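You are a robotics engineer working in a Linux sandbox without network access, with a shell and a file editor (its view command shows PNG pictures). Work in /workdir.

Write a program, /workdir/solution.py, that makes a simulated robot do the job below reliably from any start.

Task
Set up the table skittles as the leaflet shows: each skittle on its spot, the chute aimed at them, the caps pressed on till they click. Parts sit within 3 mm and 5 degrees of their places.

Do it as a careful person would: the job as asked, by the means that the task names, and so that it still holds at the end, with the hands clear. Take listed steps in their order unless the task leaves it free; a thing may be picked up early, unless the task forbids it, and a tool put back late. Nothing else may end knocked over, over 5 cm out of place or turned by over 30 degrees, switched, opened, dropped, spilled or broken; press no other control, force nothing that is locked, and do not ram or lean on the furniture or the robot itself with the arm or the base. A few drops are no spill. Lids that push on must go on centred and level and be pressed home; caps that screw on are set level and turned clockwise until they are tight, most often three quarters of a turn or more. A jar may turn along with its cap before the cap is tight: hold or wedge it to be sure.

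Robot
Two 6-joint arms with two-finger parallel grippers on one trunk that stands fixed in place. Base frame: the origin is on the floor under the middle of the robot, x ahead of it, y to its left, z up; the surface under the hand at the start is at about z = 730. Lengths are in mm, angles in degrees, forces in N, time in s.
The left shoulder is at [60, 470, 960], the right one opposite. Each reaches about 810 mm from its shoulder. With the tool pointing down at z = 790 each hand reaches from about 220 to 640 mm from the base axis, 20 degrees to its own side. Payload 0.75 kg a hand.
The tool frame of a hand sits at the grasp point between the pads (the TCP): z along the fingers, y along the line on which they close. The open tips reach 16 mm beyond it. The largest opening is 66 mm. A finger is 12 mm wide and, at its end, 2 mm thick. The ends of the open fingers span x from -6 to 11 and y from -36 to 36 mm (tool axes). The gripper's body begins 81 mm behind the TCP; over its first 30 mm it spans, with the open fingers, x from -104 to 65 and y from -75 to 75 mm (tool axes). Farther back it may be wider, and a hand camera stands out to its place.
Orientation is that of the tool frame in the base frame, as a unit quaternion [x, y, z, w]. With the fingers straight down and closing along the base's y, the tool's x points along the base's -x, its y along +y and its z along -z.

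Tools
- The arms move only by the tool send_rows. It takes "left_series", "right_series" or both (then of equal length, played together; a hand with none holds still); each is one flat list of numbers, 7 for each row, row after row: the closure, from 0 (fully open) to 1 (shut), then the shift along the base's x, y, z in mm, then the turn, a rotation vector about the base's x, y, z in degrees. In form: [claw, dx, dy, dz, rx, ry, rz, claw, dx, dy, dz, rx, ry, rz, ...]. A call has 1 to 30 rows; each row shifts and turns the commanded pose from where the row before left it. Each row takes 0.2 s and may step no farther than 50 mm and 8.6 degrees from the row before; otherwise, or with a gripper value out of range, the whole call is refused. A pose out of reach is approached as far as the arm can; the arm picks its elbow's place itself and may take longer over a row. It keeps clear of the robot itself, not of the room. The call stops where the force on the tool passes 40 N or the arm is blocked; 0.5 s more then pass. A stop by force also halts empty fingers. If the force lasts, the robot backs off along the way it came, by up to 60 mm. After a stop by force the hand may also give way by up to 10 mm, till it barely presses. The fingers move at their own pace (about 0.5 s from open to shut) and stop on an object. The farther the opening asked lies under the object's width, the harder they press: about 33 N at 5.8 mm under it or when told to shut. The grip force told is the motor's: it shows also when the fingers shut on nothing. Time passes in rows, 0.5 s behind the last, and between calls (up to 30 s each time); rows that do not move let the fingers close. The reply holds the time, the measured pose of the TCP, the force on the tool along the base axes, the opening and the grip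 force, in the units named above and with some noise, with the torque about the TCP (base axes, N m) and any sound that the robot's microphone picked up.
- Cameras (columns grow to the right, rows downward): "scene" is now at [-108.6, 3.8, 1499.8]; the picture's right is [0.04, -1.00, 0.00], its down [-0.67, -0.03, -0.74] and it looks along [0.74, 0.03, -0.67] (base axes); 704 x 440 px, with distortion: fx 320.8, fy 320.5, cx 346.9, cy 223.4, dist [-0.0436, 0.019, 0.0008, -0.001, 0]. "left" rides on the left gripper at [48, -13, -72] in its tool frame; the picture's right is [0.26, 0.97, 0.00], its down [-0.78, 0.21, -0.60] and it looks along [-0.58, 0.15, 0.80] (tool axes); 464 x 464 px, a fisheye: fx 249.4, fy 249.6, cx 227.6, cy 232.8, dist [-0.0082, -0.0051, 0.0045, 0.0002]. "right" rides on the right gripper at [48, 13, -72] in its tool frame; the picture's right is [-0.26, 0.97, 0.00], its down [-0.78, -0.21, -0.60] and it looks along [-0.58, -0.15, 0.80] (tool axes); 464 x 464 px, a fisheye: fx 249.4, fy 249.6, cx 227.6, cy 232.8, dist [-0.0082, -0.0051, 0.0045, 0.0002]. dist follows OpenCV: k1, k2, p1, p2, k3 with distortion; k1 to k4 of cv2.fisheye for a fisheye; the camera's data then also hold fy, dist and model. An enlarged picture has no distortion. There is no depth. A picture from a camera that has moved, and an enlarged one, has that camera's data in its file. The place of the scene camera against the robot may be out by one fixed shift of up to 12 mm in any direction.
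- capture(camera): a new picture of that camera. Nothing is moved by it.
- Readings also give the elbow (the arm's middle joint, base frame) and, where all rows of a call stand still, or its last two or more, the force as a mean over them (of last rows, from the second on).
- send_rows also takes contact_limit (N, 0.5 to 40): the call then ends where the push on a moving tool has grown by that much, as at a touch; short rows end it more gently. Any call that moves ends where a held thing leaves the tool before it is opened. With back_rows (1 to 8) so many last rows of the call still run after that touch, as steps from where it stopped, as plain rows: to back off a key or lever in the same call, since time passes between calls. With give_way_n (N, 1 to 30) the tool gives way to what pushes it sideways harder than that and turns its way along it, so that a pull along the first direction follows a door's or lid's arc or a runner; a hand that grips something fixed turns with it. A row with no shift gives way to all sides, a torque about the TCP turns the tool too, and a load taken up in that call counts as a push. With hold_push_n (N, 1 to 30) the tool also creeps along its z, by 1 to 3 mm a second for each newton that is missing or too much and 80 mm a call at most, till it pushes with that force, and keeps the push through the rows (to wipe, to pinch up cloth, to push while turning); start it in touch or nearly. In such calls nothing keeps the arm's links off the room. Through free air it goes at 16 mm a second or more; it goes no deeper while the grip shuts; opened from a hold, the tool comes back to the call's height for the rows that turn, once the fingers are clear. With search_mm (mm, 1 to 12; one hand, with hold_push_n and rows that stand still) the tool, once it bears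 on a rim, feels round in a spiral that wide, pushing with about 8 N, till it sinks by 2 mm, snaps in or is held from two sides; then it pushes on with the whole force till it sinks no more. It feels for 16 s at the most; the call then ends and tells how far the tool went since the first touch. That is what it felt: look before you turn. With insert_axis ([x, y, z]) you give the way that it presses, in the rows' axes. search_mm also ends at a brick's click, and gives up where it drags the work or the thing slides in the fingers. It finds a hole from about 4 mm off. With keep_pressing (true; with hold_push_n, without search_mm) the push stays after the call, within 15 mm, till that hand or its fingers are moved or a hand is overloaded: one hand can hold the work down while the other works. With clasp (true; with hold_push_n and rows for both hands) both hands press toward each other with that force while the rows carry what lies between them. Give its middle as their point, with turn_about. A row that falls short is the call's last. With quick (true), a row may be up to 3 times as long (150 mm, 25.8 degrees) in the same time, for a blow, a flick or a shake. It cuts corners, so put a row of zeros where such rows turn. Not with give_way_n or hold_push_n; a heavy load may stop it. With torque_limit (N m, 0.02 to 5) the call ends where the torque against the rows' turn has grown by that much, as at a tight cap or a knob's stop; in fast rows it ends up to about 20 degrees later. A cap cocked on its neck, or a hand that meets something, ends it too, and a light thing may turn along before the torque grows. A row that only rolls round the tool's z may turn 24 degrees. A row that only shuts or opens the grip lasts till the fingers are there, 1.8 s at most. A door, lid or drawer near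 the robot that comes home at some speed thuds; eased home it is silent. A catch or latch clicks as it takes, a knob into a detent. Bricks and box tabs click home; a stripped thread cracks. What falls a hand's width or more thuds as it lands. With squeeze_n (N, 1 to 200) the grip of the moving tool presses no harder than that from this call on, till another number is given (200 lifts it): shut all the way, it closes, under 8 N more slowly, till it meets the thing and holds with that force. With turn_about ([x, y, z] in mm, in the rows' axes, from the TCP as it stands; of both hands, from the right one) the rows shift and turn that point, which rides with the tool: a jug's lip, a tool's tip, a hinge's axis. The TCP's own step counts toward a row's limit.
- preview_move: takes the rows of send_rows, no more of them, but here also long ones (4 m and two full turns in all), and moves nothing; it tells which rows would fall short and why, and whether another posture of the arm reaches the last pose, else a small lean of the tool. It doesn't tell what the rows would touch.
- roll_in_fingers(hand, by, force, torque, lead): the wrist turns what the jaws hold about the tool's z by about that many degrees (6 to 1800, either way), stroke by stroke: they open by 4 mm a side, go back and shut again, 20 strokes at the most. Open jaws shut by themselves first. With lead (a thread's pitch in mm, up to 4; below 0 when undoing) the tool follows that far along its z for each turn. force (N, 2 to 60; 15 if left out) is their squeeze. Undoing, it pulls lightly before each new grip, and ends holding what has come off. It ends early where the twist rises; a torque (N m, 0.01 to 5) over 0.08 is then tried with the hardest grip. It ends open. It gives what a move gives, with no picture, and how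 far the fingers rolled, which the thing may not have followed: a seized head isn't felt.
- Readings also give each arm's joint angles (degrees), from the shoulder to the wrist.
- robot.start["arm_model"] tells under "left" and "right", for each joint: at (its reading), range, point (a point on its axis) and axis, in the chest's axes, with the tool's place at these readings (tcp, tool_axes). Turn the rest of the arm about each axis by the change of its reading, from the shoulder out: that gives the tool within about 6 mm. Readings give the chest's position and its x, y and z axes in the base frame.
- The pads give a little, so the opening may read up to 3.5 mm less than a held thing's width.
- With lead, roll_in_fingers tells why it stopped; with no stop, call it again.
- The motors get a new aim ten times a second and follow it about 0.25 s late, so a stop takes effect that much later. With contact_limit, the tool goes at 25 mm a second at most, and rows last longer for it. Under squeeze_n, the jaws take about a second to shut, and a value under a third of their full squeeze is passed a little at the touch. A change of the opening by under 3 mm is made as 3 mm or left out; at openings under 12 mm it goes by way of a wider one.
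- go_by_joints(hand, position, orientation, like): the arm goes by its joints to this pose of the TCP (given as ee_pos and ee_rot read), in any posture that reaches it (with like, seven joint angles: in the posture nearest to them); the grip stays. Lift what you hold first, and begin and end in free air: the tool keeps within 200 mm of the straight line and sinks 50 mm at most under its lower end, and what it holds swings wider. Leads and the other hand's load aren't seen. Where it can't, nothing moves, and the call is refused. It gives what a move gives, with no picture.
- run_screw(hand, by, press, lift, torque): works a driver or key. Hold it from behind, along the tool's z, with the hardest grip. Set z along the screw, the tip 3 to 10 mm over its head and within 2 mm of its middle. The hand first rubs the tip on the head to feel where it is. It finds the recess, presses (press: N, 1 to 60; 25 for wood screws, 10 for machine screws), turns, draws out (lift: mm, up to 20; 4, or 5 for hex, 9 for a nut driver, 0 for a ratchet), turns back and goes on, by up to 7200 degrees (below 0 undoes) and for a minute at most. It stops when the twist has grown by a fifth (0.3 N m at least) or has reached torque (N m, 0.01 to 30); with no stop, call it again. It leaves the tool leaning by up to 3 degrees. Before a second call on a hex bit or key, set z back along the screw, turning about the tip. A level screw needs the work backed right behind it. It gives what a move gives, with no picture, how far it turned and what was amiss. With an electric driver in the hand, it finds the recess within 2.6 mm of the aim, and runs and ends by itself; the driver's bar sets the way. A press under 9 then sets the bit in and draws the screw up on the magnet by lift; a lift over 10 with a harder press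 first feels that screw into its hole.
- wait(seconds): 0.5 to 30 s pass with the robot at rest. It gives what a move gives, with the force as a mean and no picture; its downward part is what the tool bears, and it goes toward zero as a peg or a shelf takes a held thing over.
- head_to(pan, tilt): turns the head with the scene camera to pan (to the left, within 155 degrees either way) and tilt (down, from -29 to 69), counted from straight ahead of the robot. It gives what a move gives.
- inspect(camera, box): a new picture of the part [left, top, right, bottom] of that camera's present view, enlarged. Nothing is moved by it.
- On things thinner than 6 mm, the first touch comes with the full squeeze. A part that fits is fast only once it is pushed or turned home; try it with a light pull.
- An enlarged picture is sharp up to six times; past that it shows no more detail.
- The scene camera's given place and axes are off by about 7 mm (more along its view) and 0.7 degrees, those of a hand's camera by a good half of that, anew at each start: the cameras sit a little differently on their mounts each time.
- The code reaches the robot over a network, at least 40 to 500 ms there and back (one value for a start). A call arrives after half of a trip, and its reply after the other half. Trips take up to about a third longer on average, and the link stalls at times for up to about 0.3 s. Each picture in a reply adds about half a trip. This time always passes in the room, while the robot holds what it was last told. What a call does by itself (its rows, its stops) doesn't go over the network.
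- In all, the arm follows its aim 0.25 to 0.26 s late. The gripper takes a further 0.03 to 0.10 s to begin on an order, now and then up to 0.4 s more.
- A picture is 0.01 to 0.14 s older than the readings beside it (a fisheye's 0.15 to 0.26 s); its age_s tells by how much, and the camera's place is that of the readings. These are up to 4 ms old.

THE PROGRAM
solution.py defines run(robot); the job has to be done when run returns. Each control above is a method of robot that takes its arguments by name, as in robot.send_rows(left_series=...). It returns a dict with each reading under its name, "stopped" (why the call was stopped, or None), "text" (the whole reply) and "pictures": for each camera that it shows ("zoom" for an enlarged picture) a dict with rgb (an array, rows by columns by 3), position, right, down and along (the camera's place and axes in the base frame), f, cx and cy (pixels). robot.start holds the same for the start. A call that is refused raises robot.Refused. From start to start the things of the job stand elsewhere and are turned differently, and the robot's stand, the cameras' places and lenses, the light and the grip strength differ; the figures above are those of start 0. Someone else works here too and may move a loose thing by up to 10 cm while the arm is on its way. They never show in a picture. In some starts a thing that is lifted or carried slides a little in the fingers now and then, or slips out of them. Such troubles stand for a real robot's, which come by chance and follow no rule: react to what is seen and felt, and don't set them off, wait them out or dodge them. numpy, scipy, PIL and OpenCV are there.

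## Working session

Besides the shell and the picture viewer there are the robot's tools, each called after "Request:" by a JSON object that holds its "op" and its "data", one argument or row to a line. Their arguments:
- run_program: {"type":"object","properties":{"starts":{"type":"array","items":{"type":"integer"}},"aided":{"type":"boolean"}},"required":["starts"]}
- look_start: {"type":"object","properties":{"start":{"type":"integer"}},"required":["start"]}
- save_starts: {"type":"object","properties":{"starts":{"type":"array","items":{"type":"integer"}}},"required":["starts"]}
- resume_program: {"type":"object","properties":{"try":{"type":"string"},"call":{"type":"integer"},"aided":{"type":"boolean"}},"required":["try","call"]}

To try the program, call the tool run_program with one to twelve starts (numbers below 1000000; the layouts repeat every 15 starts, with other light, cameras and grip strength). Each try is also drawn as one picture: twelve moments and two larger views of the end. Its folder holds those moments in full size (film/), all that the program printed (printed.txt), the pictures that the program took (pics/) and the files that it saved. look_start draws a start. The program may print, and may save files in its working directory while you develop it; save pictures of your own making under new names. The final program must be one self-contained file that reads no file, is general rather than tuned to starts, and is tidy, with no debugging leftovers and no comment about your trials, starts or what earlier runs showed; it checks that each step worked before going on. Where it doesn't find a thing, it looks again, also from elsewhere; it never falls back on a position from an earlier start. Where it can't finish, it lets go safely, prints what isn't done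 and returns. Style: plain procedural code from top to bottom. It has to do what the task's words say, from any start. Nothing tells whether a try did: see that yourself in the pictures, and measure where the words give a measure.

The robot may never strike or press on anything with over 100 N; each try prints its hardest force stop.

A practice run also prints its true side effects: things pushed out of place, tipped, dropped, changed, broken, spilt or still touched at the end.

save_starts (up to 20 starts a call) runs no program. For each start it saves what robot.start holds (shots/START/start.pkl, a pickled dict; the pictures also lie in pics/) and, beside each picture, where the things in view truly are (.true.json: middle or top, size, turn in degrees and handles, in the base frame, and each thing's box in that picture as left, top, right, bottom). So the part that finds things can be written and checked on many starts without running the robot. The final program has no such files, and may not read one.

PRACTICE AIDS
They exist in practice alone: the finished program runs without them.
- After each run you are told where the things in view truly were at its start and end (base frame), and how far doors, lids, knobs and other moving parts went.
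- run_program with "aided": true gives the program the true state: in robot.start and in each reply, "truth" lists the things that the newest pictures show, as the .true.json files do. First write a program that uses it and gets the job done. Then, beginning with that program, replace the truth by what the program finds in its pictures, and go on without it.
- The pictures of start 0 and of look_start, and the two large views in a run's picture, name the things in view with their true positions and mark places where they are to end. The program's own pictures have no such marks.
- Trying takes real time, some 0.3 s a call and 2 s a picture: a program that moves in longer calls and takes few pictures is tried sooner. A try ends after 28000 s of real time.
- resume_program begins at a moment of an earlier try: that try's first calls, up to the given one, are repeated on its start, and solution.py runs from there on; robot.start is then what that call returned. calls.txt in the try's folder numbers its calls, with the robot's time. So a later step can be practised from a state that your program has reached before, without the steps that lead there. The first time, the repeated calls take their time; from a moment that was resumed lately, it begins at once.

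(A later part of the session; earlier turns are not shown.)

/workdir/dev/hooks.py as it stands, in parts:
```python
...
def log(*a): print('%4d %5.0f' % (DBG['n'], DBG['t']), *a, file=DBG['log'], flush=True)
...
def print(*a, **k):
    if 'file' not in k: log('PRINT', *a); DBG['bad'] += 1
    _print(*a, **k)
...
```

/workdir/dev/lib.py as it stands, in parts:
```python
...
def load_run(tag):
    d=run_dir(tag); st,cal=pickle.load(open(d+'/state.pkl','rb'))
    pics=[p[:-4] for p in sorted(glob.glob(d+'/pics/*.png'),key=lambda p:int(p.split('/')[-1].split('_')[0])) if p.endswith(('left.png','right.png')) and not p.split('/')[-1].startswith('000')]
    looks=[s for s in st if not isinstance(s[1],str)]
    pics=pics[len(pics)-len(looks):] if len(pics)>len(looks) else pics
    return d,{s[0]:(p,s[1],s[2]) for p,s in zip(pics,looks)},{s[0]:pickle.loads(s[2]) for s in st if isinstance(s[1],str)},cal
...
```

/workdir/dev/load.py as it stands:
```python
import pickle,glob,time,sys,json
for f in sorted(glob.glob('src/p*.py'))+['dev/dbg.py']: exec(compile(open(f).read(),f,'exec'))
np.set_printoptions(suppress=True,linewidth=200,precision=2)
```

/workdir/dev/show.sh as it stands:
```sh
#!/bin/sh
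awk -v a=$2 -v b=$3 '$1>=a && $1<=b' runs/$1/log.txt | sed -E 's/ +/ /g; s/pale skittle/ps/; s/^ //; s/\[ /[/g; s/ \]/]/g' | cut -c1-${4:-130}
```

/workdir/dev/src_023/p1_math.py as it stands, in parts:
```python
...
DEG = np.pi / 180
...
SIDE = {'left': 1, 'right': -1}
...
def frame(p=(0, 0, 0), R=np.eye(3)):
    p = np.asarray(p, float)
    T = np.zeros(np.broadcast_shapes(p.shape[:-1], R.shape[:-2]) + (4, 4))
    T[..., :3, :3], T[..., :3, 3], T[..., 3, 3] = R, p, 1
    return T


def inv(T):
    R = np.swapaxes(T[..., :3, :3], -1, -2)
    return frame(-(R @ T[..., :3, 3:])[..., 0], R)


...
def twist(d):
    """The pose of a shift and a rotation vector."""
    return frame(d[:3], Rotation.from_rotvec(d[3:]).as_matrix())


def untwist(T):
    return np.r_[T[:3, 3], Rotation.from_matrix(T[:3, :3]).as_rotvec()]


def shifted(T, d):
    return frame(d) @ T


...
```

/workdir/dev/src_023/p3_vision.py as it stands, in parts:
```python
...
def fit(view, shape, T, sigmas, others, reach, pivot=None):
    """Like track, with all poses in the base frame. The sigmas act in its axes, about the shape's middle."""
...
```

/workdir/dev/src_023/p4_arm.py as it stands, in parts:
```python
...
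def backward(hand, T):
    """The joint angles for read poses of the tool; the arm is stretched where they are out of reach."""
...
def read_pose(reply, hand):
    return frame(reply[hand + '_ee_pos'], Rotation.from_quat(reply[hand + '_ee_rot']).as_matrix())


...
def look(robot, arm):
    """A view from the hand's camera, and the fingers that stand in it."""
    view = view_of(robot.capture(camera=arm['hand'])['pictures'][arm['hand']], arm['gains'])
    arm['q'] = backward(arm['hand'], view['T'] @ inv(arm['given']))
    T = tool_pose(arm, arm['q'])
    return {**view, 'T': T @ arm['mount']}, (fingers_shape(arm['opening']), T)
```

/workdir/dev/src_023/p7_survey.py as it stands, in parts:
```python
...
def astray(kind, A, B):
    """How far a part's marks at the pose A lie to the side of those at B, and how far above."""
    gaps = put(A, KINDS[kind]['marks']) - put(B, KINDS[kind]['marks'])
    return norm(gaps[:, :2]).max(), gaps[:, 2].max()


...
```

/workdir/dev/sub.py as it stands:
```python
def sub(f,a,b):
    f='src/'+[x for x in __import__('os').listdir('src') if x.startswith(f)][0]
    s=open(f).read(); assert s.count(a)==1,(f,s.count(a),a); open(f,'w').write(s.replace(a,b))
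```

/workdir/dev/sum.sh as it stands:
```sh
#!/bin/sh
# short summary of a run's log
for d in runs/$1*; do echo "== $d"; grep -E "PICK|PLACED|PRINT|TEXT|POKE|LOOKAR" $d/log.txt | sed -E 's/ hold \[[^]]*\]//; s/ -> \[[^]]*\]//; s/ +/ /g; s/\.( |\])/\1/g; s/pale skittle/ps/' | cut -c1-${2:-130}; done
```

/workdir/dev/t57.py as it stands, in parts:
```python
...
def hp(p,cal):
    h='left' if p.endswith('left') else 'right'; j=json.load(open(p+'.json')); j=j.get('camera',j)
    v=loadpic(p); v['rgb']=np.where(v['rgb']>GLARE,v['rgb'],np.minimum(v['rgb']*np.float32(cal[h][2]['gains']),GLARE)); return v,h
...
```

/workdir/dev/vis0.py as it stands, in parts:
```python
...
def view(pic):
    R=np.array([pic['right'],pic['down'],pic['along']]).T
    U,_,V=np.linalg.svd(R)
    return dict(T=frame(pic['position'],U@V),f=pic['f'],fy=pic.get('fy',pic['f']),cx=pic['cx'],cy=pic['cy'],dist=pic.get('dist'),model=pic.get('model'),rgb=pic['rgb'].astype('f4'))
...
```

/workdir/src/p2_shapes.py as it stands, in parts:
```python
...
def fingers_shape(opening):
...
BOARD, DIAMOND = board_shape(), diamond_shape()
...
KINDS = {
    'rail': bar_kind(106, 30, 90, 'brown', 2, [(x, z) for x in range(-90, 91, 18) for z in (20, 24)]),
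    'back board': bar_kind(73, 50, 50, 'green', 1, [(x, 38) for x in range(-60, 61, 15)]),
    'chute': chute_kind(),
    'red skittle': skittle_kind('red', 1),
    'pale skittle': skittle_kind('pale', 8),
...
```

```bash
cd /workdir && export OMP_NUM_THREADS=1 OPENBLAS_NUM_THREADS=1 && ls runs/025_start110 runs/025_start110/pics | head -30; cat runs/025_start110/pics/000_left.json | tr -d '\n ' | cut -c1-900; echo; cat > /tmp/t62.py <<'EOF'
import glob,re,numpy as np
np.set_printoptions(suppress=True,precision=1,linewidth=200)
for d in sorted(glob.glob('runs/02[35]*')):
    R={'left':[],'right':[]}; last=None; kind=None
    for l in open(d+'/log.txt'):
        if ' PICK ' in l: hand='left' if ' left ' in l else 'right'; kind=l.split()[3]; last=None
        if ' lower 20 ' in l: last=np.array(re.findall(r'-?\d+\.\d*',l.split('miss')[1])[:3],float)
        elif ' lower ' in l: last=None
        if ' seen ' in l and last is not None and kind in('pale','red'):
            v=np.array(re.findall(r'-?\d+\.\d*',l.split('seen')[1])[:3],float); R[hand].append(v-last-[0,0,3]); last=None
    print(d,*[(h,len(r),np.median(r,0),np.std(r,0)) for h,r in R.items() if r])
EOF
python /tmp/t62.py
```

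```text
runs/025_start110:
calls.txt
film
film.png
log.txt
pics
printed.txt
solution.py
state.pkl

runs/025_start110/pics:
000_left.json
000_left.png
000_right.json
000_right.png
000_scene.json
000_scene.png
005_scene.json
005_scene.png
006_zoom.json
006_zoom.png
007_zoom.json
007_zoom.png
008_zoom.json
008_zoom.png
009_zoom.json
009_zoom.png
013_left.json
013_left.png
018_left.json
{"position":[312.4,199.9,1087.1],"right":[-0.2544,0.967,0.0103],"down":[0.7811,0.1991,0.5919],"along":[0.5704,0.1586,-0.806],"f":249.4,"cx":227.6,"cy":232.8,"fy":249.6,"dist":[-0.0082,-0.0051,0.0045,0.0002],"model":"fisheye","age_s":0.185}

runs/023_start100 ('left', 20, array([ 1.4,  1.9, -0.2]), array([0.3, 0.4, 0.4])) ('right', 25, array([-0.5, -0.6, -0.4]), array([0.4, 0.4, 0.2]))
runs/023_start101 ('right', 14, array([-0.8,  0. , -0.3]), array([0.4, 0.3, 0.2]))
runs/023_start102 ('left', 43, array([1.6, 1.4, 0.1]), array([0.4, 1. , 1. ])) ('right', 17, array([-0.9, -0.7, -0.3]), array([0.5, 0.7, 0.2]))
runs/023_start104 ('right', 29, array([0.6, 1.1, 0.3]), array([0.7, 0.6, 0.2]))
runs/023_start108 ('right', 45, array([-0.2,  0.6,  0.1]), array([0.9, 0.7, 0.7]))
runs/023_start109 ('right', 35, array([ 0.7, -1. , -0.4]), array([0.5, 0.4, 0.3]))
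runs/023_start112 ('left', 2, array([0.7, 0.3, 0.4]), array([0.7, 0.8, 0.1])) ('right', 21, array([-0.6,  0.3, -0.3]), array([0.6, 0.3, 0.2]))
runs/023_start99 ('right', 31, array([0. , 1.2, 0. ]), array([0.4, 0.3, 0.2]))
runs/025_start103 ('right', 48, array([-1.1, -0.4, -0.3]), array([0.5, 0.4, 0.3]))
runs/025_start105 ('left', 11, array([-1.6,  1.2, -1.1]), array([0.6, 0.6, 1.3])) ('right', 37, array([ 1.2, -0.8, -0.1]), array([0.5, 0.5, 0.2]))
runs/025_start106 ('right', 28, array([-0.3, -0.6,  0.1]), array([0.9, 0.4, 0.2]))
runs/025_start107 ('left', 36, array([ 1.2, -0.9,  0. ]), array([0.4, 0.5, 0.3]))
runs/025_start110 ('left', 96, array([-0.6,  2.5, -0.3]), array([0.9, 0.4, 0.3])) ('right', 14, array([-0.4, -1. ,  0.3]), array([0.7, 0.6, 0.3]))
runs/025_start111 ('left', 8, array([0. , 2.1, 0.1]), array([0.2, 0.2, 0.1])) ('right', 32, array([-0.9, -0.6,  0.1]), array([0.5, 0.4, 0.1]))
runs/025_start113 ('right', 40, array([-0.2,  1. ,  0.1]), array([0.5, 0.5, 0.2]))
runs/025_start119 ('right', 34, array([ 1.4, -0.6,  0.2]), array([0.4, 0.7, 0.3]))
```

```bash
cd /workdir && export OMP_NUM_THREADS=1 OPENBLAS_NUM_THREADS=1 && ls runs/004*; sed -n 1,60p runs/004*/solution.py | grep -n "capture\|log\|pickle" ; cat > /tmp/t63.py <<'EOF'
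exec(open('dev/lib.py').read())
L=pickle.load(open(glob.glob('runs/004*/log.pkl')[0],'rb'))
print(type(L),len(L)); x=L[0] if isinstance(L,list) else L
print(type(x), x.keys() if isinstance(x,dict) else [type(y) for y in x])
for y in (x.values() if isinstance(x,dict) else x):
    print(str(y)[:900])
EOF
python /tmp/t63.py
```

```text
calls.txt
film
film.png
log.pkl
pics
printed.txt
solution.py
1:import numpy as np, cv2, pickle
50:    rec('pic',robot.capture(camera=h))
57:            if ax<3 and len(LOG)%3==0: rec('pic',robot.capture(camera=h))
<class 'list'> 216
<class 'dict'> dict_keys(['stopped', 'text', 'time_s', 'left_ee_pos', 'left_ee_rot', 'left_wrist_force', 'left_wrist_torque', 'left_opening', 'left_gripper_force', 'left_joint angles', 'left_elbow', 'right_ee_pos', 'right_ee_rot', 'right_wrist_force', 'right_wrist_torque', 'right_opening', 'right_gripper_force', 'right_joint angles', 'right_elbow', 'chest position', 'chest axes', 'head pan, tilt', 'arm_model', 'tag', 'cmd', 'pictures'])
None
time_s: 0.0
left_ee_pos: [371.7, 191.8, 990.5]
left_ee_rot: [0.001, 1.0, 0.004, -0.004]
left_wrist_force: [-0.7, -0.2, -0.6]
left_wrist_torque: [-0.03, 0.0, -0.03]
left_opening: 66.0
left_gripper_force: 0.0
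left_joint angles: [41.7, 12.8, 0.0, 86.7, 0.0, 81.3, 41.6]
left_elbow: [153.1, 387.3, 1238.9]
right_ee_pos: [400.7, -119.3, 966.5]
right_ee_rot: [-0.001, 1.0, -0.005, -0.005]
right_wrist_force: [0.6, -0.7, 0.5]
right_wrist_torque: [0.01, 0.03, 0.01]
right_opening: 66.0
right_gripper_force: 0.0
right_joint angles: [45.8, 28.0, 0.0, 67.9, 0.0, 85.0, 45.7]
right_elbow: [194.9, -330.9, 1197.1]
chest position: [-0.0, 0.2, 960.0]
chest axes: [[1.0, 0.0, 0.0], [0.0, 1.0, 0.0], [0.0, 0.0, 1.0]]
head pan, tilt: [2.2, 42.1]
0.0
[371.7, 191.8, 990.5]
[0.001, 1.0, 0.004, -0.004]
[-0.7, -0.2, -0.6]
[-0.03, 0.0, -0.03]
66.0
0.0
[41.7, 12.8, 0.0, 86.7, 0.0, 81.3, 41.6]
[153.1, 387.3, 1238.9]
[400.7, -119.3, 966.5]
[-0.001, 1.0, -0.005, -0.005]
[0.6, -0.7, 0.5]
[0.01, 0.03, 0.01]
66.0
0.0
[45.8, 28.0, 0.0, 67.9, 0.0, 85.0, 45.7]
[194.9, -330.9, 1197.1]
[-0.0, 0.2, 960.0]
[[1.0, 0.0, 0.0], [0.0, 1.0, 0.0], [0.0, 0.0, 1.0]]
[2.2, 42.1]
{'left': {'at': [41.74, 12.77, 0.0, 86.66, 0.01, 81.32, 41.59], 'range': [[-175.0, 175.0], [-104.0, 70.0], [0.0, 0.0], [2.0, 178.0], [-175.0, 175.0], [-105.0, 126.0], [-175.0, 175.0]], 'point': [[60.0, 470.0, -48.0], [60.0, 470.0, 0.0], [60.0, 470.0, 0.0], [152.8, 387.2, 279.4], [300.0, 255.8, 246.7], [373.6, 190.2, 230.3], [372.6, 191.0, 125.6]], 'axis': [[0.0, 0.0, -1.0], [0.6658, 0.7461, 0.0], [0.0, 0.0, 0.0], [0.6658, 0.7461, 0.0], [-0.7361, 0.6568, 0.1637], [0.6658, 0.7462, -0.0002], [0.0099, -0.0085, 0.9999]], 'slides': [False, False, False, False, False, False, False], 'tcp': [371.7, 191.9, 30.6], 'tool_axes': [[-1.0, 0.0018, 0.0091], [0.0018, 1.0, 0.0085], [-0.0091, 0.0085, -0.9999]]}, 'right': {'at': [45.85, 27.99, 0.0, 67.9, 0.02, 84.96, 45.71], 'range': [[-175.0, 175.0], [-104.0, 70.0], [0.0, 0.0], [2.0, 178.0], [-175.0, 175.0], [-105.0, 126.0],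 [-175.0, 175.0]], 'point': [[60
start
{'left': (array([371.7, 191.8, 990.5]), array([[-1.  ,  0.  , -0.01],
       [ 0.  ,  1.  ,  0.01],
       [ 0.01,  0.01, -1.  ]])), 'right': (array([ 400.7, -119.3,  966.5]), array([[-1.  , -0.  , -0.01],
       [-0.  ,  1.  , -0.01],
       [ 0.01, -0.01, -1.  ]]))}
{'scene': {'position': array([-108.6,    3.8, 1499.8]), 'right': array([ 0.04, -1.  ,  0.  ]), 'down': array([-0.67, -0.03, -0.74]), 'along': array([ 0.74,  0.03, -0.67]), 'f': 320.8, 'cx': 346.9, 'cy': 223.4, 'fy': 320.5, 'dist': array([-0.04,  0.02,  0.  , -0.  ,  0.  ]), 'model': 'radial', 'age_s': 0.031, 'rgb': array([[[216, 211, 191],
        [214, 211, 189],
        [213, 209, 190],
        ...,
        [174, 169, 141],
        [179, 170, 146],
        [184, 175, 149]],

       [[211, 210, 189],
        [212, 210, 188],
        [209, 207, 187],
        ...,
        [177, 170, 144],
        [180, 172, 147],
        [180, 173, 145]],

       [[214, 214, 193],
        [214, 213, 192],
        [208, 208, 187],
        ...,
        [179, 170, 144],
        [180, 170, 146],
        [179, 172, 145]],

       ...,

       [[ 49,  34,  29],
        [ 49,  35,  27],
        [ 44,  34,  26],
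```

```bash
cd /workdir && export OMP_NUM_THREADS=1 OPENBLAS_NUM_THREADS=1 && cat > /tmp/t63.py <<'EOF'
exec(open('dev/lib.py').read())
L=pickle.load(open(glob.glob('runs/004*/log.pkl')[0],'rb'))
for h in SIDE:
    G=[];Rs=[];dj=[]
    for x in L:
        if h in (x.get('pictures') or {}) and h+'_ee_pos' in x:
            p=x['pictures'][h]; axes=np.array([p['right'],p['down'],p['along']]).T
            C=frame(p['position'],Rotation.from_matrix(axes).as_matrix()); T=read_pose(x,h); G.append(inv(T)@C); Rs.append(T)
            q=np.delete(np.array(x[h+'_joint angles']),2)*DEG*[-SIDE[h],1,1,1,1,1]
    print(h,len(G))
    D=np.array([untwist(inv(G[0])@g)/[1,1,1,DEG,DEG,DEG] for g in G]); print(D[::2].round(2)); 
print([ (x['tag'],list(x.keys())) for x in L if x['tag']=='pic'][0]); print([x['text'] for x in L if x['tag']=='pic'][0])
EOF
python /tmp/t63.py
```

```text
left 1
[[0. 0. 0. 0. 0. 0.]]
right 1
[[0. 0. 0. 0. 0. 0.]]
('pic', ['stopped', 'text', 'taken', 'tag', 'cmd', 'pictures'])
taken
```

```bash
cd /workdir && export OMP_NUM_THREADS=1 OPENBLAS_NUM_THREADS=1 && cat > /tmp/t63.py <<'EOF'
exec(open('dev/lib.py').read())
L=pickle.load(open(glob.glob('runs/004*/log.pkl')[0],'rb'))
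for h in SIDE:
    Cs=[];Ts=[];last=None
    for x in L:
        if h+'_ee_pos' in x: last=read_pose(x,h)
        if h in (x.get('pictures') or {}):
            p=x['pictures'][h]; axes=np.array([p['right'],p['down'],p['along']]).T
            Cs.append(frame(p['position'],Rotation.from_matrix(axes).as_matrix())); Ts.append(last)
    Cs=np.array(Cs);Ts=np.array(Ts); G=inv(Ts)@Cs
    print(h,len(G))
    D=np.array([np.r_[(c-t@G[0])[:3,3],untwist(c@inv(t@G[0]))[3:]/DEG,t[:3,2],t[:3,0]] for c,t in zip(Cs,Ts)]); print(D[::3].round(2))
    def res(x): 
        P=shifted(Ts@G[0]@twist(x[:6]),x[6:9]); return np.r_[(P-Cs)[:,:3,3].ravel(), np.ravel([untwist(frame(R=twist(np.r_[0,0,0,x[9:]])[:3,:3]@p[:3,:3]@c[:3,:3].T))[3:]/DEG*3 for p,c in zip(P,Cs)])]
    r=least_squares(res,np.zeros(12),x_scale=[1,1,1,.01,.01,.01]*2); print(r.x/([1,1,1,DEG,DEG,DEG]*2),res(np.zeros(12)).std(),r.fun.std())
EOF
python /tmp/t63.py
```

```text
left 31
[[ 0.    0.   -0.    0.   -0.    0.   -0.01  0.01 -1.   -1.    0.    0.01]
 [-0.56 -0.2  -0.7   0.04 -0.14  0.06  0.25 -0.16 -0.95 -0.94 -0.29 -0.2 ]
 [-0.04  0.18 -0.23 -0.   -0.11  0.03  0.26 -0.05 -0.96 -0.89  0.38 -0.26]
 [ 0.53  0.4  -0.07 -0.05 -0.03  0.03 -0.01 -0.02 -1.   -0.8   0.61 -0.  ]
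 [-0.53 -0.72 -0.69  0.03 -0.02  0.05  0.46  0.   -0.89 -0.83 -0.37 -0.43]
 [-0.79 -0.92 -0.58  0.02 -0.08  0.05  0.31 -0.22 -0.92 -0.76 -0.64 -0.1 ]
 [ 0.53  0.17 -0.38 -0.1  -0.06  0.06  0.18 -0.21 -0.96 -0.89  0.37 -0.25]
 [-0.13  0.03 -0.43  0.01 -0.05 -0.02  0.19 -0.13 -0.97 -0.97  0.11 -0.2 ]
 [-0.19  0.01 -0.35  0.07 -0.14  0.08  0.   -0.15 -0.99 -0.99  0.15 -0.02]
 [ 1.31  0.22 -0.11 -0.03  0.01  0.03 -0.07 -0.35 -0.93 -0.35  0.89 -0.3 ]
 [ 0.1   0.13 -0.69 -0.05 -0.12 -0.06  0.14 -0.47 -0.87 -0.96  0.15 -0.23]]
[ 1.14 -0.21 -0.7  -0.05 -0.11  0.05  0.66 -1.02 -0.52  0.02 -0.01  0.09] 0.37694637515276297 0.15811152751401236
right 61
[[ 0.    0.    0.   -0.    0.    0.   -0.01 -0.01 -1.   -1.   -0.    0.01]
 [ 0.42  0.25  0.09 -0.06  0.05  0.04  0.22  0.16 -0.96 -0.98  0.02 -0.22]
 [ 0.42  0.01 -0.   -0.01  0.04 -0.04  0.22  0.15 -0.96 -0.98  0.02 -0.22]
 [ 0.49  0.11 -0.31  0.07  0.01  0.02  0.21  0.15 -0.97 -0.98  0.02 -0.21]
 [ 0.34  0.43 -0.16 -0.06  0.01 -0.02  0.2   0.15 -0.97 -0.98  0.02 -0.2 ]
 [ 0.55  0.18  0.24 -0.04  0.04  0.    0.21  0.15 -0.97 -0.98  0.02 -0.21]
 [ 0.62 -0.2  -0.18  0.05  0.02  0.05  0.21  0.15 -0.97 -0.98  0.02 -0.21]
 [ 0.34  0.2  -0.05 -0.06  0.04  0.04  0.2   0.15 -0.97 -0.98  0.02 -0.2 ]
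 [ 0.2  -0.22  0.05  0.02  0.02  0.04  0.19  0.14 -0.97 -0.98  0.02 -0.19]
 [ 0.41  0.19 -0.18 -0.01 -0.02 -0.09  0.2   0.14 -0.97 -0.98  0.01 -0.2 ]
 [ 0.62 -0.3  -0.08  0.06  0.09  0.05  0.21  0.15 -0.97 -0.98  0.02 -0.21]
 [ 0.26  0.12 -0.02 -0.06  0.   -0.04  0.07  0.06 -1.   -0.96 -0.27 -0.08]
 [-0.16  0.5  -0.33  0.02 -0.02 -0.06  0.06  0.35 -0.93 -0.78  0.6   0.18]
 [ 1.25  0.38  0.55 -0.04 -0.03 -0.07  0.42  0.23 -0.88 -0.33 -0.86 -0.38]
 [-0.44  0.39 -0.1   0.03  0.04 -0.03  0.12  0.37 -0.92 -0.63  0.75  0.21]
 [-0.01  0.27 -0.24 -0.    0.1  -0.03  0.15  0.03 -0.99 -0.55  0.84 -0.06]
 [-0.46  0.32 -0.11  0.01 -0.03  0.08  0.1   0.11 -0.99 -0.68  0.74  0.01]
 [ 0.11 -0.25 -0.01 -0.03 -0.02 -0.01  0.13  0.12 -0.98 -0.98  0.16 -0.11]
 [ 0.93  0.66  0.15 -0.08 -0.01  0.01 -0.02  0.24 -0.97 -0.4  -0.89 -0.21]
 [ 0.67 -0.19  0.03  0.04 -0.02  0.03  0.51  0.16 -0.85 -0.8  -0.28 -0.53]
 [ 0.37 -0.03 -0.26 -0.01 -0.04 -0.    0.16  0.16 -0.97 -0.95 -0.24 -0.2 ]]
[-0.82 -0.34  0.86  0.04 -0.04  0.01  0.21  0.68  0.92  0.   -0.04  0.03] 0.30081024892257074 0.15349420277449918
```

```bash
cd /workdir && export OMP_NUM_THREADS=1 OPENBLAS_NUM_THREADS=1 && cat > /tmp/e1.py <<'EOF'
exec(open('dev/sub.py').read())
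sub('p4',"""    arm['q'] = backward(arm['hand'], view['T'] @ inv(arm['given']))
""","")
EOF
python /tmp/e1.py; dev/sum.sh 025_start113 | grep -n -A1 "chute"; n=$(grep "PLACED chute" runs/025_start113/log.txt | awk '{print $1}'); dev/show.sh 025_start113 $((n-34)) $n 150
```

```text
25: 379 836 PICK chute left [655.7 361.7 761.6] tilt 17 tip 0 q [-13 63 42 16 65 120] False
26: 395 873 PICK chute left [564 330.2 761.6] tilt 8 tip 0 q [-11 56 53 -4 76 -41] True
27: 446 971 PLACED chute [1.6 1.2 0 ] yaw 0.3
28- 451 983 PICK back board right [ 720.2 -362.4 755 ] tilt 17 tip 0 q [ 6 63 43 11 57 151] True
412 916 lower 20 miss [1.3 -1.5 1.8] rot 0.4 F [1.1 -0.1 0.3]
413 919 lower 20 miss [1. -0.2 2.1] rot 0.2 F [-0.3 -0.2 0.5]
414 921 lower 20 miss [0.2 0.4 -2.6] rot 0.5 F [-2. 2.8 0.3]
415 921 fit chute share 0.96 sight 0.92 n 133 [-0.1 0.6 -0.1] [-0.2 -0.2 -0.3]
415 921 in hand [0.7 -0. -2.] [0.1 0.1 0.3] open 37.4
415 921 fit board share 0.98 sight 0.15 n 82 [-0.8 -0.4 0.2] [-0. -0. -0.2]
415 921 seen [1.8 -0.2 30.6]
416 924 lower 20 miss [-1.9 1. -1.4] rot 0.2 F [-2.4 2.7 -1.]
417 926 lower 20 miss [1.4 -1.8 0.7] rot 0.5 F [0.7 -1.2 -0.1]
418 929 lower 20 miss [-0.9 -0.3 -0.3] rot 0.4 F [-2. 2.3 -0.2]
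419 931 lower 20 miss [-0.7 -0.1 -2.5] rot 0.3 F [1.4 -1.4 -0.7]
420 934 lower 20 miss [0. -0.5 -0.1] rot 0.1 F [-0.5 1.5 -0.4]
421 934 fit chute share 0.96 sight 0.92 n 133 [-0.1 0.6 -0.1] [-0.2 -0.1 -0.3]
421 934 in hand [0.7 -0. -2.] [0.1 0.1 0.3] open 37.4
421 934 fit board share 0.98 sight 0.15 n 82 [-0.7 -0.4 0.6] [-0. 0. -0.2]
421 934 seen [1.4 -1.4 33.2]
422 936 lower 20 miss [-0.2 0.1 -1.] rot 0.1 F [1.3 -2.3 -0.2]
423 936 fit chute share 0.96 sight 0.92 n 133 [-0.1 0.6 -0.1] [-0.1 -0.1 -0.3]
423 936 in hand [0.7 -0. -1.9] [0.1 0.1 0.3] open 37.4
423 936 fit board share 1.00 sight 0.15 n 83 [-0.8 -0.6 0.3] [0. -0. -0.2]
423 936 seen [1.5 -0.5 32.9]
424 939 lower 20 miss [0.9 -0.4 1.9] rot 0.3 F [-0.8 1.5 -0.7]
425 941 lower 20 miss [-0.3 -0.6 3.4] rot 0.1 F [1.1 -0.8 0.2]
426 944 lower 20 miss [1.4 -0.6 0.1] rot 0.1 F [0.9 -0.8 0.3]
427 946 lower 20 miss [-1.3 2.2 -3.] rot 0.4 F [-2.8 3. -0.5]
428 948 lower 20 miss [1.5 -0.2 2.3] rot 0.5 F [1.8 0. 0.6]
429 951 lower 20 miss [-0. 0.2 0.] rot 0.3 F [-1.8 0.9 -0.3]
430 951 fit chute share 0.95 sight 0.92 n 133 [-0.1 0.6 -0.1] [-0.1 -0.1 -0.2]
430 951 in hand [0.7 -0. -2.] [0. 0.1 0.3] open 37.4
430 951 fit board share 0.97 sight 0.15 n 81 [-0.9 -0.3 0.2] [-0. -0. -0.2]
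430 951 seen [1.5 -0.8 33.6]
431 953 lower 12 miss [-0.7 -2.1 4.3] rot 0.2 F [-1.6 0.5 2.8]
432 954 lower 2 miss [-0.7 -2. 0.9] rot 0.1 F [0.4 0.3 0.2]
432 954 sink [2.1 20.9]
433 954 fit chute share 0.98 sight 0.95 n 142 [0.1 1.1 -1.7] [3.5 -0. 0.1]
433 954 in hand [0.7 -0. -1.8] [0.1 -3.5 -0.1] open 37.4
433 954 fit board share 0.99 sight 0.15 n 80 [-0.6 -0.6 0.1] [-0. 0. -0.2]
433 954 seen [1.1 -0.2 19.4]
434 957 lower 14 miss [-1.2 -1.1 3.1] rot 0.6 F [-2.7 2.7 11.5]
434 957 sink [2.2 10.1]
435 957 fit chute share 0.62 sight 0.97 n 89 [0.3 0.8 -3.3] [5.3 -0.5 0.4]
435 957 fit chute share 0.98 sight 1.00 n 150 [-0. 0.6 -0.6] [3.5 0.3 0.2]
435 957 in hand [1.2 -0. -1.9] [0.5 -9. -0.5] open 37.4
435 957 fit board share 0.98 sight 0.15 n 79 [-0.5 -0.8 0.] [0. -0. -0.1]
435 957 seen [1.6 1.1 8.2]
436 959 lower 8 miss [-1.7 -2.1 9.1] rot 0.7 F [-4.9 5.3 13.6]
436 959 sink [3.2 8.8]
437 959 fit chute share 0.94 sight 1.00 n 143 [0.1 0.7 -1.8] [4.8 0.2 0.4]
437 959 fit chute share 0.95 sight 1.00 n 145 [-0. -0.1 0.] [0.3 0.2 0.1]
437 959 in hand [1.6 -0. -2.3] [0.4 -14.1 -1.] open 37.4
437 959 fit board share 0.97 sight 0.16 n 84 [-0.3 -0.7 0.1] [0. 0. -0.1]
437 959 seen [1.4 1. 7.4]
438 962 lower 1 miss [-0.7 -1.6 8.7] rot 0.6 F [-0.7 0.1 4.9]
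439 963 lower 3 miss [-0.5 -1.6 10.5] rot 0.8 F [-7.6 7.6 12.5]
439 963 sink [2.2 8.4]
440 963 fit chute share 0.99 sight 1.00 n 152 [0.1 0.8 -1.6] [5.2 0.1 0.2]
440 963 fit chute share 0.99 sight 1.00 n 152 [0. -0. 0.1] [0.3 -0. -0.]
440 963 in hand [2. -0. -2.9] [0.5 -19.5 -1.2] open 37.4
440 963 fit board share 0.97 sight 0.17 n 92 [-0.4 -0.6 -0.1] [0. 0. -0.1]
440 963 seen [1.6 0.9 7.3]
441 965 lower 0 miss [-2.4 -2.5 8.8] rot 0.7 F [-1.8 1.3 4.5]
442 966 lower 2 miss [-2.4 -2.5 10.6] rot 0.7 F [-6.7 5.4 7.8]
442 966 sink [3.9 8.4]
443 966 fit chute share 0.99 sight 1.00 n 152 [0. 0.6 -1.8] [5. -0.1 0.2]
443 966 fit chute share 0.99 sight 1.00 n 153 [0. -0. 0.1] [0.2 -0.1 -0.1]
443 966 in hand [2.4 0. -3.3] [0.7 -24.7 -1.3] open 37.4
443 966 fit board share 1.00 sight 0.21 n 112 [-0.1 -0.4 0.2] [-0. 0.1 -0.1]
443 966 seen [1.3 0.8 7.1]
443 966 release [1.6 11.6] F [-6.7 5.4 7.8]
444 969 fingers 58 58.6 F [-2.5 1.6 -0.5]
446 971 fit board share 0.97 sight 0.24 n 127 [-0.2 -0.1 0.2] [-0.1 -0.1 -0.]
446 971 fit chute share 0.62 sight 1.00 n 94 [1.3 -1.6 0.] [0.1 0. 0.3]
446 971 PLACED chute [1.6 1.2 0.] yaw 0.3
```

```bash
cd /workdir && export OMP_NUM_THREADS=1 OPENBLAS_NUM_THREADS=1 && grep "PICK chute" runs/02[35]*/log.txt | grep True | cut -c1-170; python dev/see.py 025_start113 1 430 433 435 440 443 446
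```

```text
runs/023_start100/log.txt: 386   940 PICK chute left [758.8 351.5 761.6] hold [-52.3   0.   50. ] tilt 30 tip 30 q [-6. 66. 39.  6. 47. 72.] -> [440.6  17.2 748. ] True
runs/023_start101/log.txt: 345   798 PICK chute left [729.9 258.7 761.6] hold [-31.7   0.   45.7] tilt 28 tip -14 q [ -13.   65.   40.  -12.   49. -123.] -> [530.3  45.5 
runs/023_start102/log.txt: 330   781 PICK chute left [683.2 304.6 761.6] hold [-20.2   0.   47.4] tilt 16 tip -14 q [-12.  66.  35. -17.  66. -70.] -> [420.2  58.8 748. ]
runs/023_start104/log.txt: 425   890 PICK chute left [698.7 305.1 761.6] hold [-30.9   0.   46.6] tilt 17 tip 0 q [-17.  61.  47.   5.  56. 160.] -> [524.3  49.5 748. ] T
runs/023_start104/log.txt: 440   926 PICK chute left [702.9 259.8 761.7] hold [-30.9   0.   46.6] tilt 22 tip 14 q [-22.  64.  41.   6.  54. 123.] -> [524.3  49.5 748. ] 
runs/023_start108/log.txt: 319   763 PICK chute left [633.5 332.4 761.6] hold [-23.8   0.   48.7] tilt 17 tip 0 q [ -4.  60.  48. -20.  74.  97.] -> [540.6  25.4 748. ] T
runs/023_start109/log.txt: 455  1150 PICK chute left [309.6   1.1 761.6] hold [-30.9   0.   46.6] tilt 17 tip 0 q [-54.  42.  85. -15.  48. -97.] -> [511.2  26.8 748. ] T
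runs/023_start112/log.txt: 343   874 PICK chute left [385.3 299.7 761.6] hold [-29.8   0.   47.4] tilt 8 tip 0 q [-35.  27. 112.   8.  48.  51.] -> [494.6  29.4 748. ] Tr
runs/023_start99/log.txt: 356   874 PICK chute left [737.  366.  761.6] hold [-45.9   0.   48.6] tilt 28 tip -22 q [  -9.   62.   45.   13.   50. -158.] -> [504.8  39.5 7
runs/025_start103/log.txt: 321   724 PICK chute left [715.3 303.5 761.6] hold [-30.9   0.   46.6] tilt 28 tip 22 q [-22.  63.  45.  23.  50.  85.] -> [525.2  21.1 748. ] 
runs/025_start103/log.txt: 345   779 PICK chute left [385.5 304.3 761.6] hold [-30.9   0.   46.6] tilt 17 tip 0 q [-42.  20. 128.  37.  31.  81.] -> [525.2  21.1 748. ] T
runs/025_start105/log.txt: 417   892 PICK chute left [384.3 316.3 761.6] hold [-30.9   0.   46.6] tilt 17 tip -0 q [-35.  29. 110.  10.  52.  40.] -> [530.4  37.6 748. ] 
runs/025_start106/log.txt: 325   744 PICK chute left [654.1 284.  761.6] hold [-30.9   0.   46.6] tilt 22 tip -14 q [-10.  55.  60. -15.  50. -95.] -> [519.2  33.8 748. ]
runs/025_start107/log.txt: 222   683 PICK chute right [445.2 -60.7 779.6] hold [-20.2   0.   47.4] tilt 8 tip 0 q [ 46.  54.  54.  11.  68. 100.] -> [ 405.4 -192.1  748. 
runs/025_start110/log.txt: 467  1063 PICK chute right [355.4 -14.6 779.6] hold [-35.2   0.   49.4] tilt 8 tip 0 q [ 58.  53.  57.   2.  64. 151.] -> [ 388.1 -215.3  748. 
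runs/025_start111/log.txt: 329   826 PICK chute left [719.7 291.1 761.6] hold [-54.8   0.   50.7] tilt 17 tip 0 q [-17.  62.  44.   3.  60.   0.] -> [386.4  25.6 748. ] T
runs/025_start113/log.txt: 395   873 PICK chute left [564.  330.2 761.6] hold [-29.8   0.   47.4] tilt 8 tip 0 q [-11.  56.  53.  -4.  76. -41.] -> [471.1   3.9 748. ] Tr
runs/025_start119/log.txt: 595  1176 PICK chute left [706.7 311.2 761.6] hold [-30.9   0.   46.6] tilt 17 tip 0 q [-17.  60.  48.   6.  56. 160.] -> [532.4  50.5 748. ] T
```

View /workdir/v/see.jpg

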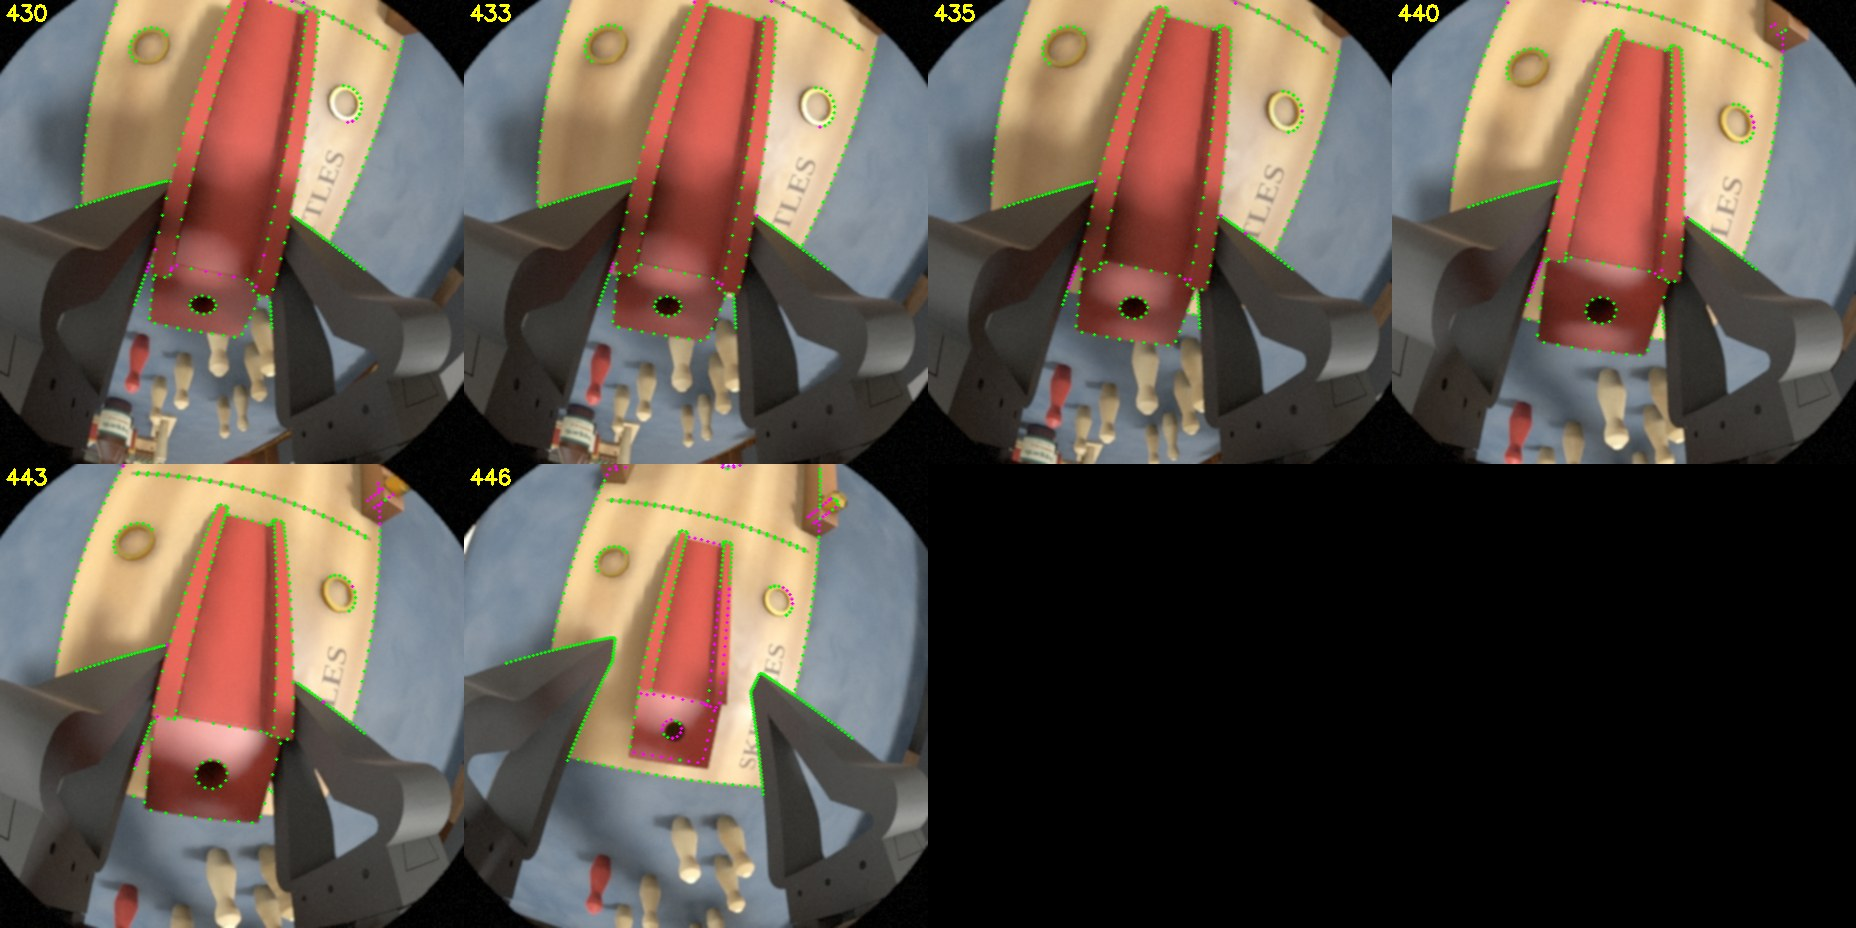

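```bash
cd /workdir && export OMP_NUM_THREADS=1 OPENBLAS_NUM_THREADS=1 && cat dev/t57.py | head -20; cat > dev/t64.py <<'EOF'
# post-release check of bars/chute with free height and tilt
exec(open('dev/lib.py').read())
exec(open('dev/t57.py').read().split("if __name__")[0].split("exec(open('dev/lib.py').read())")[1])
np.set_printoptions(precision=1)
for d in sorted(glob.glob('runs/02[35]*')):
    d,looks,worlds,cal=load_run(d); L=open(d+'/log.txt').read().split('\n'); keys=sorted(looks)
    for i,l in enumerate(L):
        for kind in ('rail','chute','back board'):
          if ('PLACED '+kind in l or kind+' does not sit' in l):
            n=int(l.split()[0]); p,T,items=looks[n]; v,h=hp(p,cal); v['T']=T; shape=KINDS[kind]['shape']
            B=T@[x for x in items if x[0]=='board'][-1][2]; S0,S=[T@y for y in [x for x in items if x[0]==kind][-1][1:]]
            others=[(BOARD,B),(fingers_shape(items[0][1]),T@items[0][2])]
            rel=[x for x in L[:i] if 'release' in x][-1].split('release')[1].split('F')[0]
            a=fit(v,shape,S0,(3,3,.2,.2,.2,2),others,5); out=[]
            for sig in ((1.5,1.5,3,1.5,1.5,2),):
                f=fit(v,shape,S0,sig,others,7); out+=[round(f['share'],2),np.array(astray(kind,f['T'],S0))]
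            print(d[5:],n,kind,'release',rel,'level %.2f'%a['share'],'%.1f'%astray(kind,a['T'],S0)[0],'free',*out)
EOF
python dev/t64.py
```

```text
# colours just inside pale skittle edges (picking looks) and inside white discs (placing looks)
exec(open('dev/lib.py').read())
def hp(p,cal):
    h='left' if p.endswith('left') else 'right'; j=json.load(open(p+'.json')); j=j.get('camera',j)
    v=loadpic(p); v['rgb']=np.where(v['rgb']>GLARE,v['rgb'],np.minimum(v['rgb']*np.float32(cal[h][2]['gains']),GLARE)); return v,h
def chroma(c): l=np.log(c+6); return np.c_[l[:,0]-l[:,1],l[:,2]-l[:,1],c.max(1)]
if __name__=='__main__':
  for d in sorted(glob.glob('runs/023*')):
    d,looks,worlds,cal=load_run(d); out={(h,k):[] for h in SIDE for k in ('pale','white')}
    for n,(p,T,items) in sorted(looks.items())[::2]:
        names=[i[0] for i in items]
        if 'pale skittle' not in names: continue
        v,h=hp(p,cal); fg=[(fingers_shape(items[0][1]),items[0][2])]
        S=[i for i in items if i[0]=='pale skittle'][0][2]; sh=KINDS['pale skittle']['shape']
        if 'board' not in names:
            E=outline(sh,S); P,nn=across(E,S); ok=in_view(v,P)&~blocked(P-2.5*unit(P),fg,1.5)
            out[h,'pale'].append(chroma(sample(v['rgb'],pixels(v,(unit(P)-nn*2.5/v['f'])[ok]))))
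        else:
            B=[i for i in items if i[0]=='board'][0][2]; w=worlds[max(k for k in worlds if k<=n)]
            oth=fg+[(sh,S)]+[(s,B@inv(w['board'])@X) for s,X in bodies(w)[1:]]
023_start100 106 rail release  [0.3 0. ]  level 0.86 0.4 free 0.86 [ 0.3 -0.3]
023_start100 198 rail release  [ 1.6 -0. ]  level 0.94 0.8 free 0.94 [ 0.7 -0.8]
023_start100 427 chute release  [0.4 1. ]  level 0.99 0.4 free 0.99 [0.3 0.3]
023_start100 461 back board release  [0.8 0.4]  level 1.00 0.3 free 1.0 [ 0.4 -0.6]
023_start101 104 rail release  [ 1.3 -0.2]  level 0.95 0.3 free 0.98 [0.7 3.2]
023_start101 176 rail release  [ 1.9 -1.4]  level 0.85 0.7 free 0.87 [ 0.8 -0.3]
023_start101 374 chute release  [1.2 0.9]  level 0.99 0.6 free 0.99 [0.9 0.5]
023_start101 405 back board release  [0.9 0. ]  level 0.86 0.5 free 0.86 [ 0.7 -0.6]
023_start102 103 rail release  [ 1.6 -0.1]  level 1.00 0.4 free 1.0 [ 0.4 -0.6]
023_start102 162 rail release  [1.8 0.5]  level 0.95 1.1 free 0.95 [ 1.  -0.2]
023_start102 367 chute release  [1.2 0.5]  level 0.99 1.1 free 1.0 [1.4 0.3]
023_start102 395 back board release  [ 1.3 -0.2]  level 1.00 1.2 free 1.0 [ 1.2 -0.4]
023_start104 104 rail release  [1.  0.5]  level 1.00 0.7 free 1.0 [ 0.6 -0.6]
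023_start104 200 rail release  [0.2 0.9]  level 0.92 0.6 free 0.94 [ 0.1 -0.9]
023_start104 479 chute release  [1.  0.8]  level 0.99 0.7 free 0.99 [0.9 0.4]
023_start104 586 back board release  [ 0.9 -0.4]  level 0.98 1.0 free 1.0 [ 0.7 -1.5]
023_start108 107 rail release  [0.8 0.5]  level 1.00 0.9 free 1.0 [ 0.6 -0. ]
023_start108 167 rail release  [ 0.3 -0.8]  level 0.98 1.2 free 0.95 [ 0.6 -0. ]
023_start108 360 chute release  [1.5 1.2]  level 0.94 0.7 free 0.94 [0.7 0.2]
023_start108 390 back board release  [1.1 0.9]  level 0.94 0.9 free 1.0 [ 0.6 -2. ]
023_start109 105 rail release  [0.6 1.9]  level 0.84 1.0 free 0.91 [2.3 2.5]
023_start109 208 rail release  [ 0.8 -0.8]  level 0.88 1.2 free 0.88 [0.3 0. ]
023_start109 482 chute release  [0.7 0.5]  level 0.95 0.5 free 0.96 [0.5 0.4]
023_start109 512 back board release  [ 0.5 -0.5]  level 0.98 0.6 free 0.98 [ 0.5 -0.6]
023_start112 102 rail release  [ 1.1 -0.9]  level 0.90 1.0 free 0.9 [ 0.8 -0.9]
023_start112 159 rail release  [ 1.5 -0.3]  level 0.83 0.3 free 0.9 [2.7 1.9]
023_start112 369 chute release  [1.2 0.9]  level 0.98 1.3 free 0.98 [1.1 0.5]
023_start112 401 back board release  [ 0.4 -0.8]  level 0.98 0.4 free 0.99 [ 0.5 -0.7]
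023_start99 110 rail release  [0.9 0.5]  level 0.96 1.0 free 0.96 [ 1.2 -0.2]
023_start99 171 rail release  [ 1.1 -0.3]  level 0.87 0.9 free 0.87 [ 1. -1.]
023_start99 400 chute release  [0.7 0.6]  level 0.99 0.9 free 0.99 [0.6 0.3]
023_start99 436 back board release  [ 0.8 -0.6]  level 0.99 0.8 free 1.0 [0.8 0.2]
025_start103 102 rail release  [ 1.3 -0.5]  level 1.00 0.5 free 1.0 [0.4 0.3]
025_start103 164 rail release  [1.4 0.5]  level 0.94 1.0 free 0.93 [0.9 2.3]
025_start103 384 chute release  [0.5 0.5]  level 0.98 0.7 free 0.98 [0.6 0.7]
025_start103 420 back board release  [ 0.7 -1.2]  level 0.91 0.2 free 1.0 [ 0.4 -2.1]
025_start105 110 rail release  [1.8 1.6]  level 0.94 1.2 free 0.94 [ 0.3 -0.8]
025_start105 156 rail release  [ 1.3 -0.3]  level 0.95 0.6 free 0.96 [ 0.9 -0.2]
025_start105 451 chute release  [1.2 0.3]  level 0.97 1.1 free 0.97 [1.  0.1]
025_start105 490 back board release  [ 0.5 -0.5]  level 0.95 0.5 free 1.0 [ 0.4 -2. ]
025_start106 111 rail release  [0.2 0.6]  level 1.00 0.7 free 1.0 [0.7 0.3]
025_start106 161 rail release  [1.3 0.7]  level 0.90 0.8 free 0.9 [0.7 0.2]
025_start106 351 chute release  [0.7 0.7]  level 0.98 0.4 free 0.98 [0.5 0.5]
025_start106 383 back board release  [0.4 0.9]  level 1.00 0.4 free 1.0 [ 0.4 -0.8]
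025_start107 103 rail release  [0.8 0.5]  level 0.97 0.8 free 0.98 [ 1.2 -0.6]
025_start107 198 back board release  [ 1.3 -1. ]  level 1.00 1.3 free 0.98 [ 1.2 -0.9]
025_start107 246 chute release  [1.3 0.4]  level 0.98 1.2 free 0.98 [ 1.4 -0.5]
025_start110 138 rail release  [ 2.7 -1.3]  level 0.90 0.9 free 0.92 [ 1.1 -0. ]
025_start110 191 rail release  [1.3 0.5]  level 0.96 0.3 free 0.92 [0.3 0.5]
025_start110 442 back board release  [0.8 0.6]  level 0.97 0.7 free 0.98 [ 1.4 -1.5]
025_start110 492 chute release  [1.  0.7]  level 0.99 0.9 free 0.99 [ 0.9 -0.1]
025_start111 103 rail release  [0.6 0.8]  level 1.00 1.0 free 1.0 [ 0.7 -0.4]
025_start111 172 rail release  [ 2.  -1.9]  level 0.91 1.2 free 0.92 [ 1.1 -0.5]
025_start111 358 chute release  [2.4 1.4]  level 0.97 1.5 free 0.97 [1.4 0.3]
025_start111 386 back board release  [0.3 1.2]  level 1.00 0.7 free 1.0 [ 0.5 -0.6]
025_start113 133 rail release  [ 1.3 -0.3]  level 0.82 0.7 free 0.9 [1.4 0. ]
025_start113 194 rail release  [1.1 0.6]  level 0.84 1.8 free 0.94 [ 2.8 -0.9]
025_start113 446 chute release  [ 1.6 11.6]  level 0.62 2.0 free 0.97 [ 1.2 10.5]
025_start113 478 back board release  [ 0.8 -0.7]  level 0.96 0.9 free 0.96 [ 0.9 -0.8]
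025_start119 161 rail release  [0.7 0.5]  level 0.94 0.9 free 0.94 [ 1.  -0.6]
025_start119 277 rail release  [ 0.5 -0.3]  level 0.91 0.8 free 0.91 [ 0.1 -1. ]
025_start119 628 chute release  [0.9 0.8]  level 0.98 1.2 free 0.98 [1.1 0.1]
025_start119 667 back board release  [1.8 0.1]  level 0.87 1.0 free 0.96 [ 1.8 -2.1]
```

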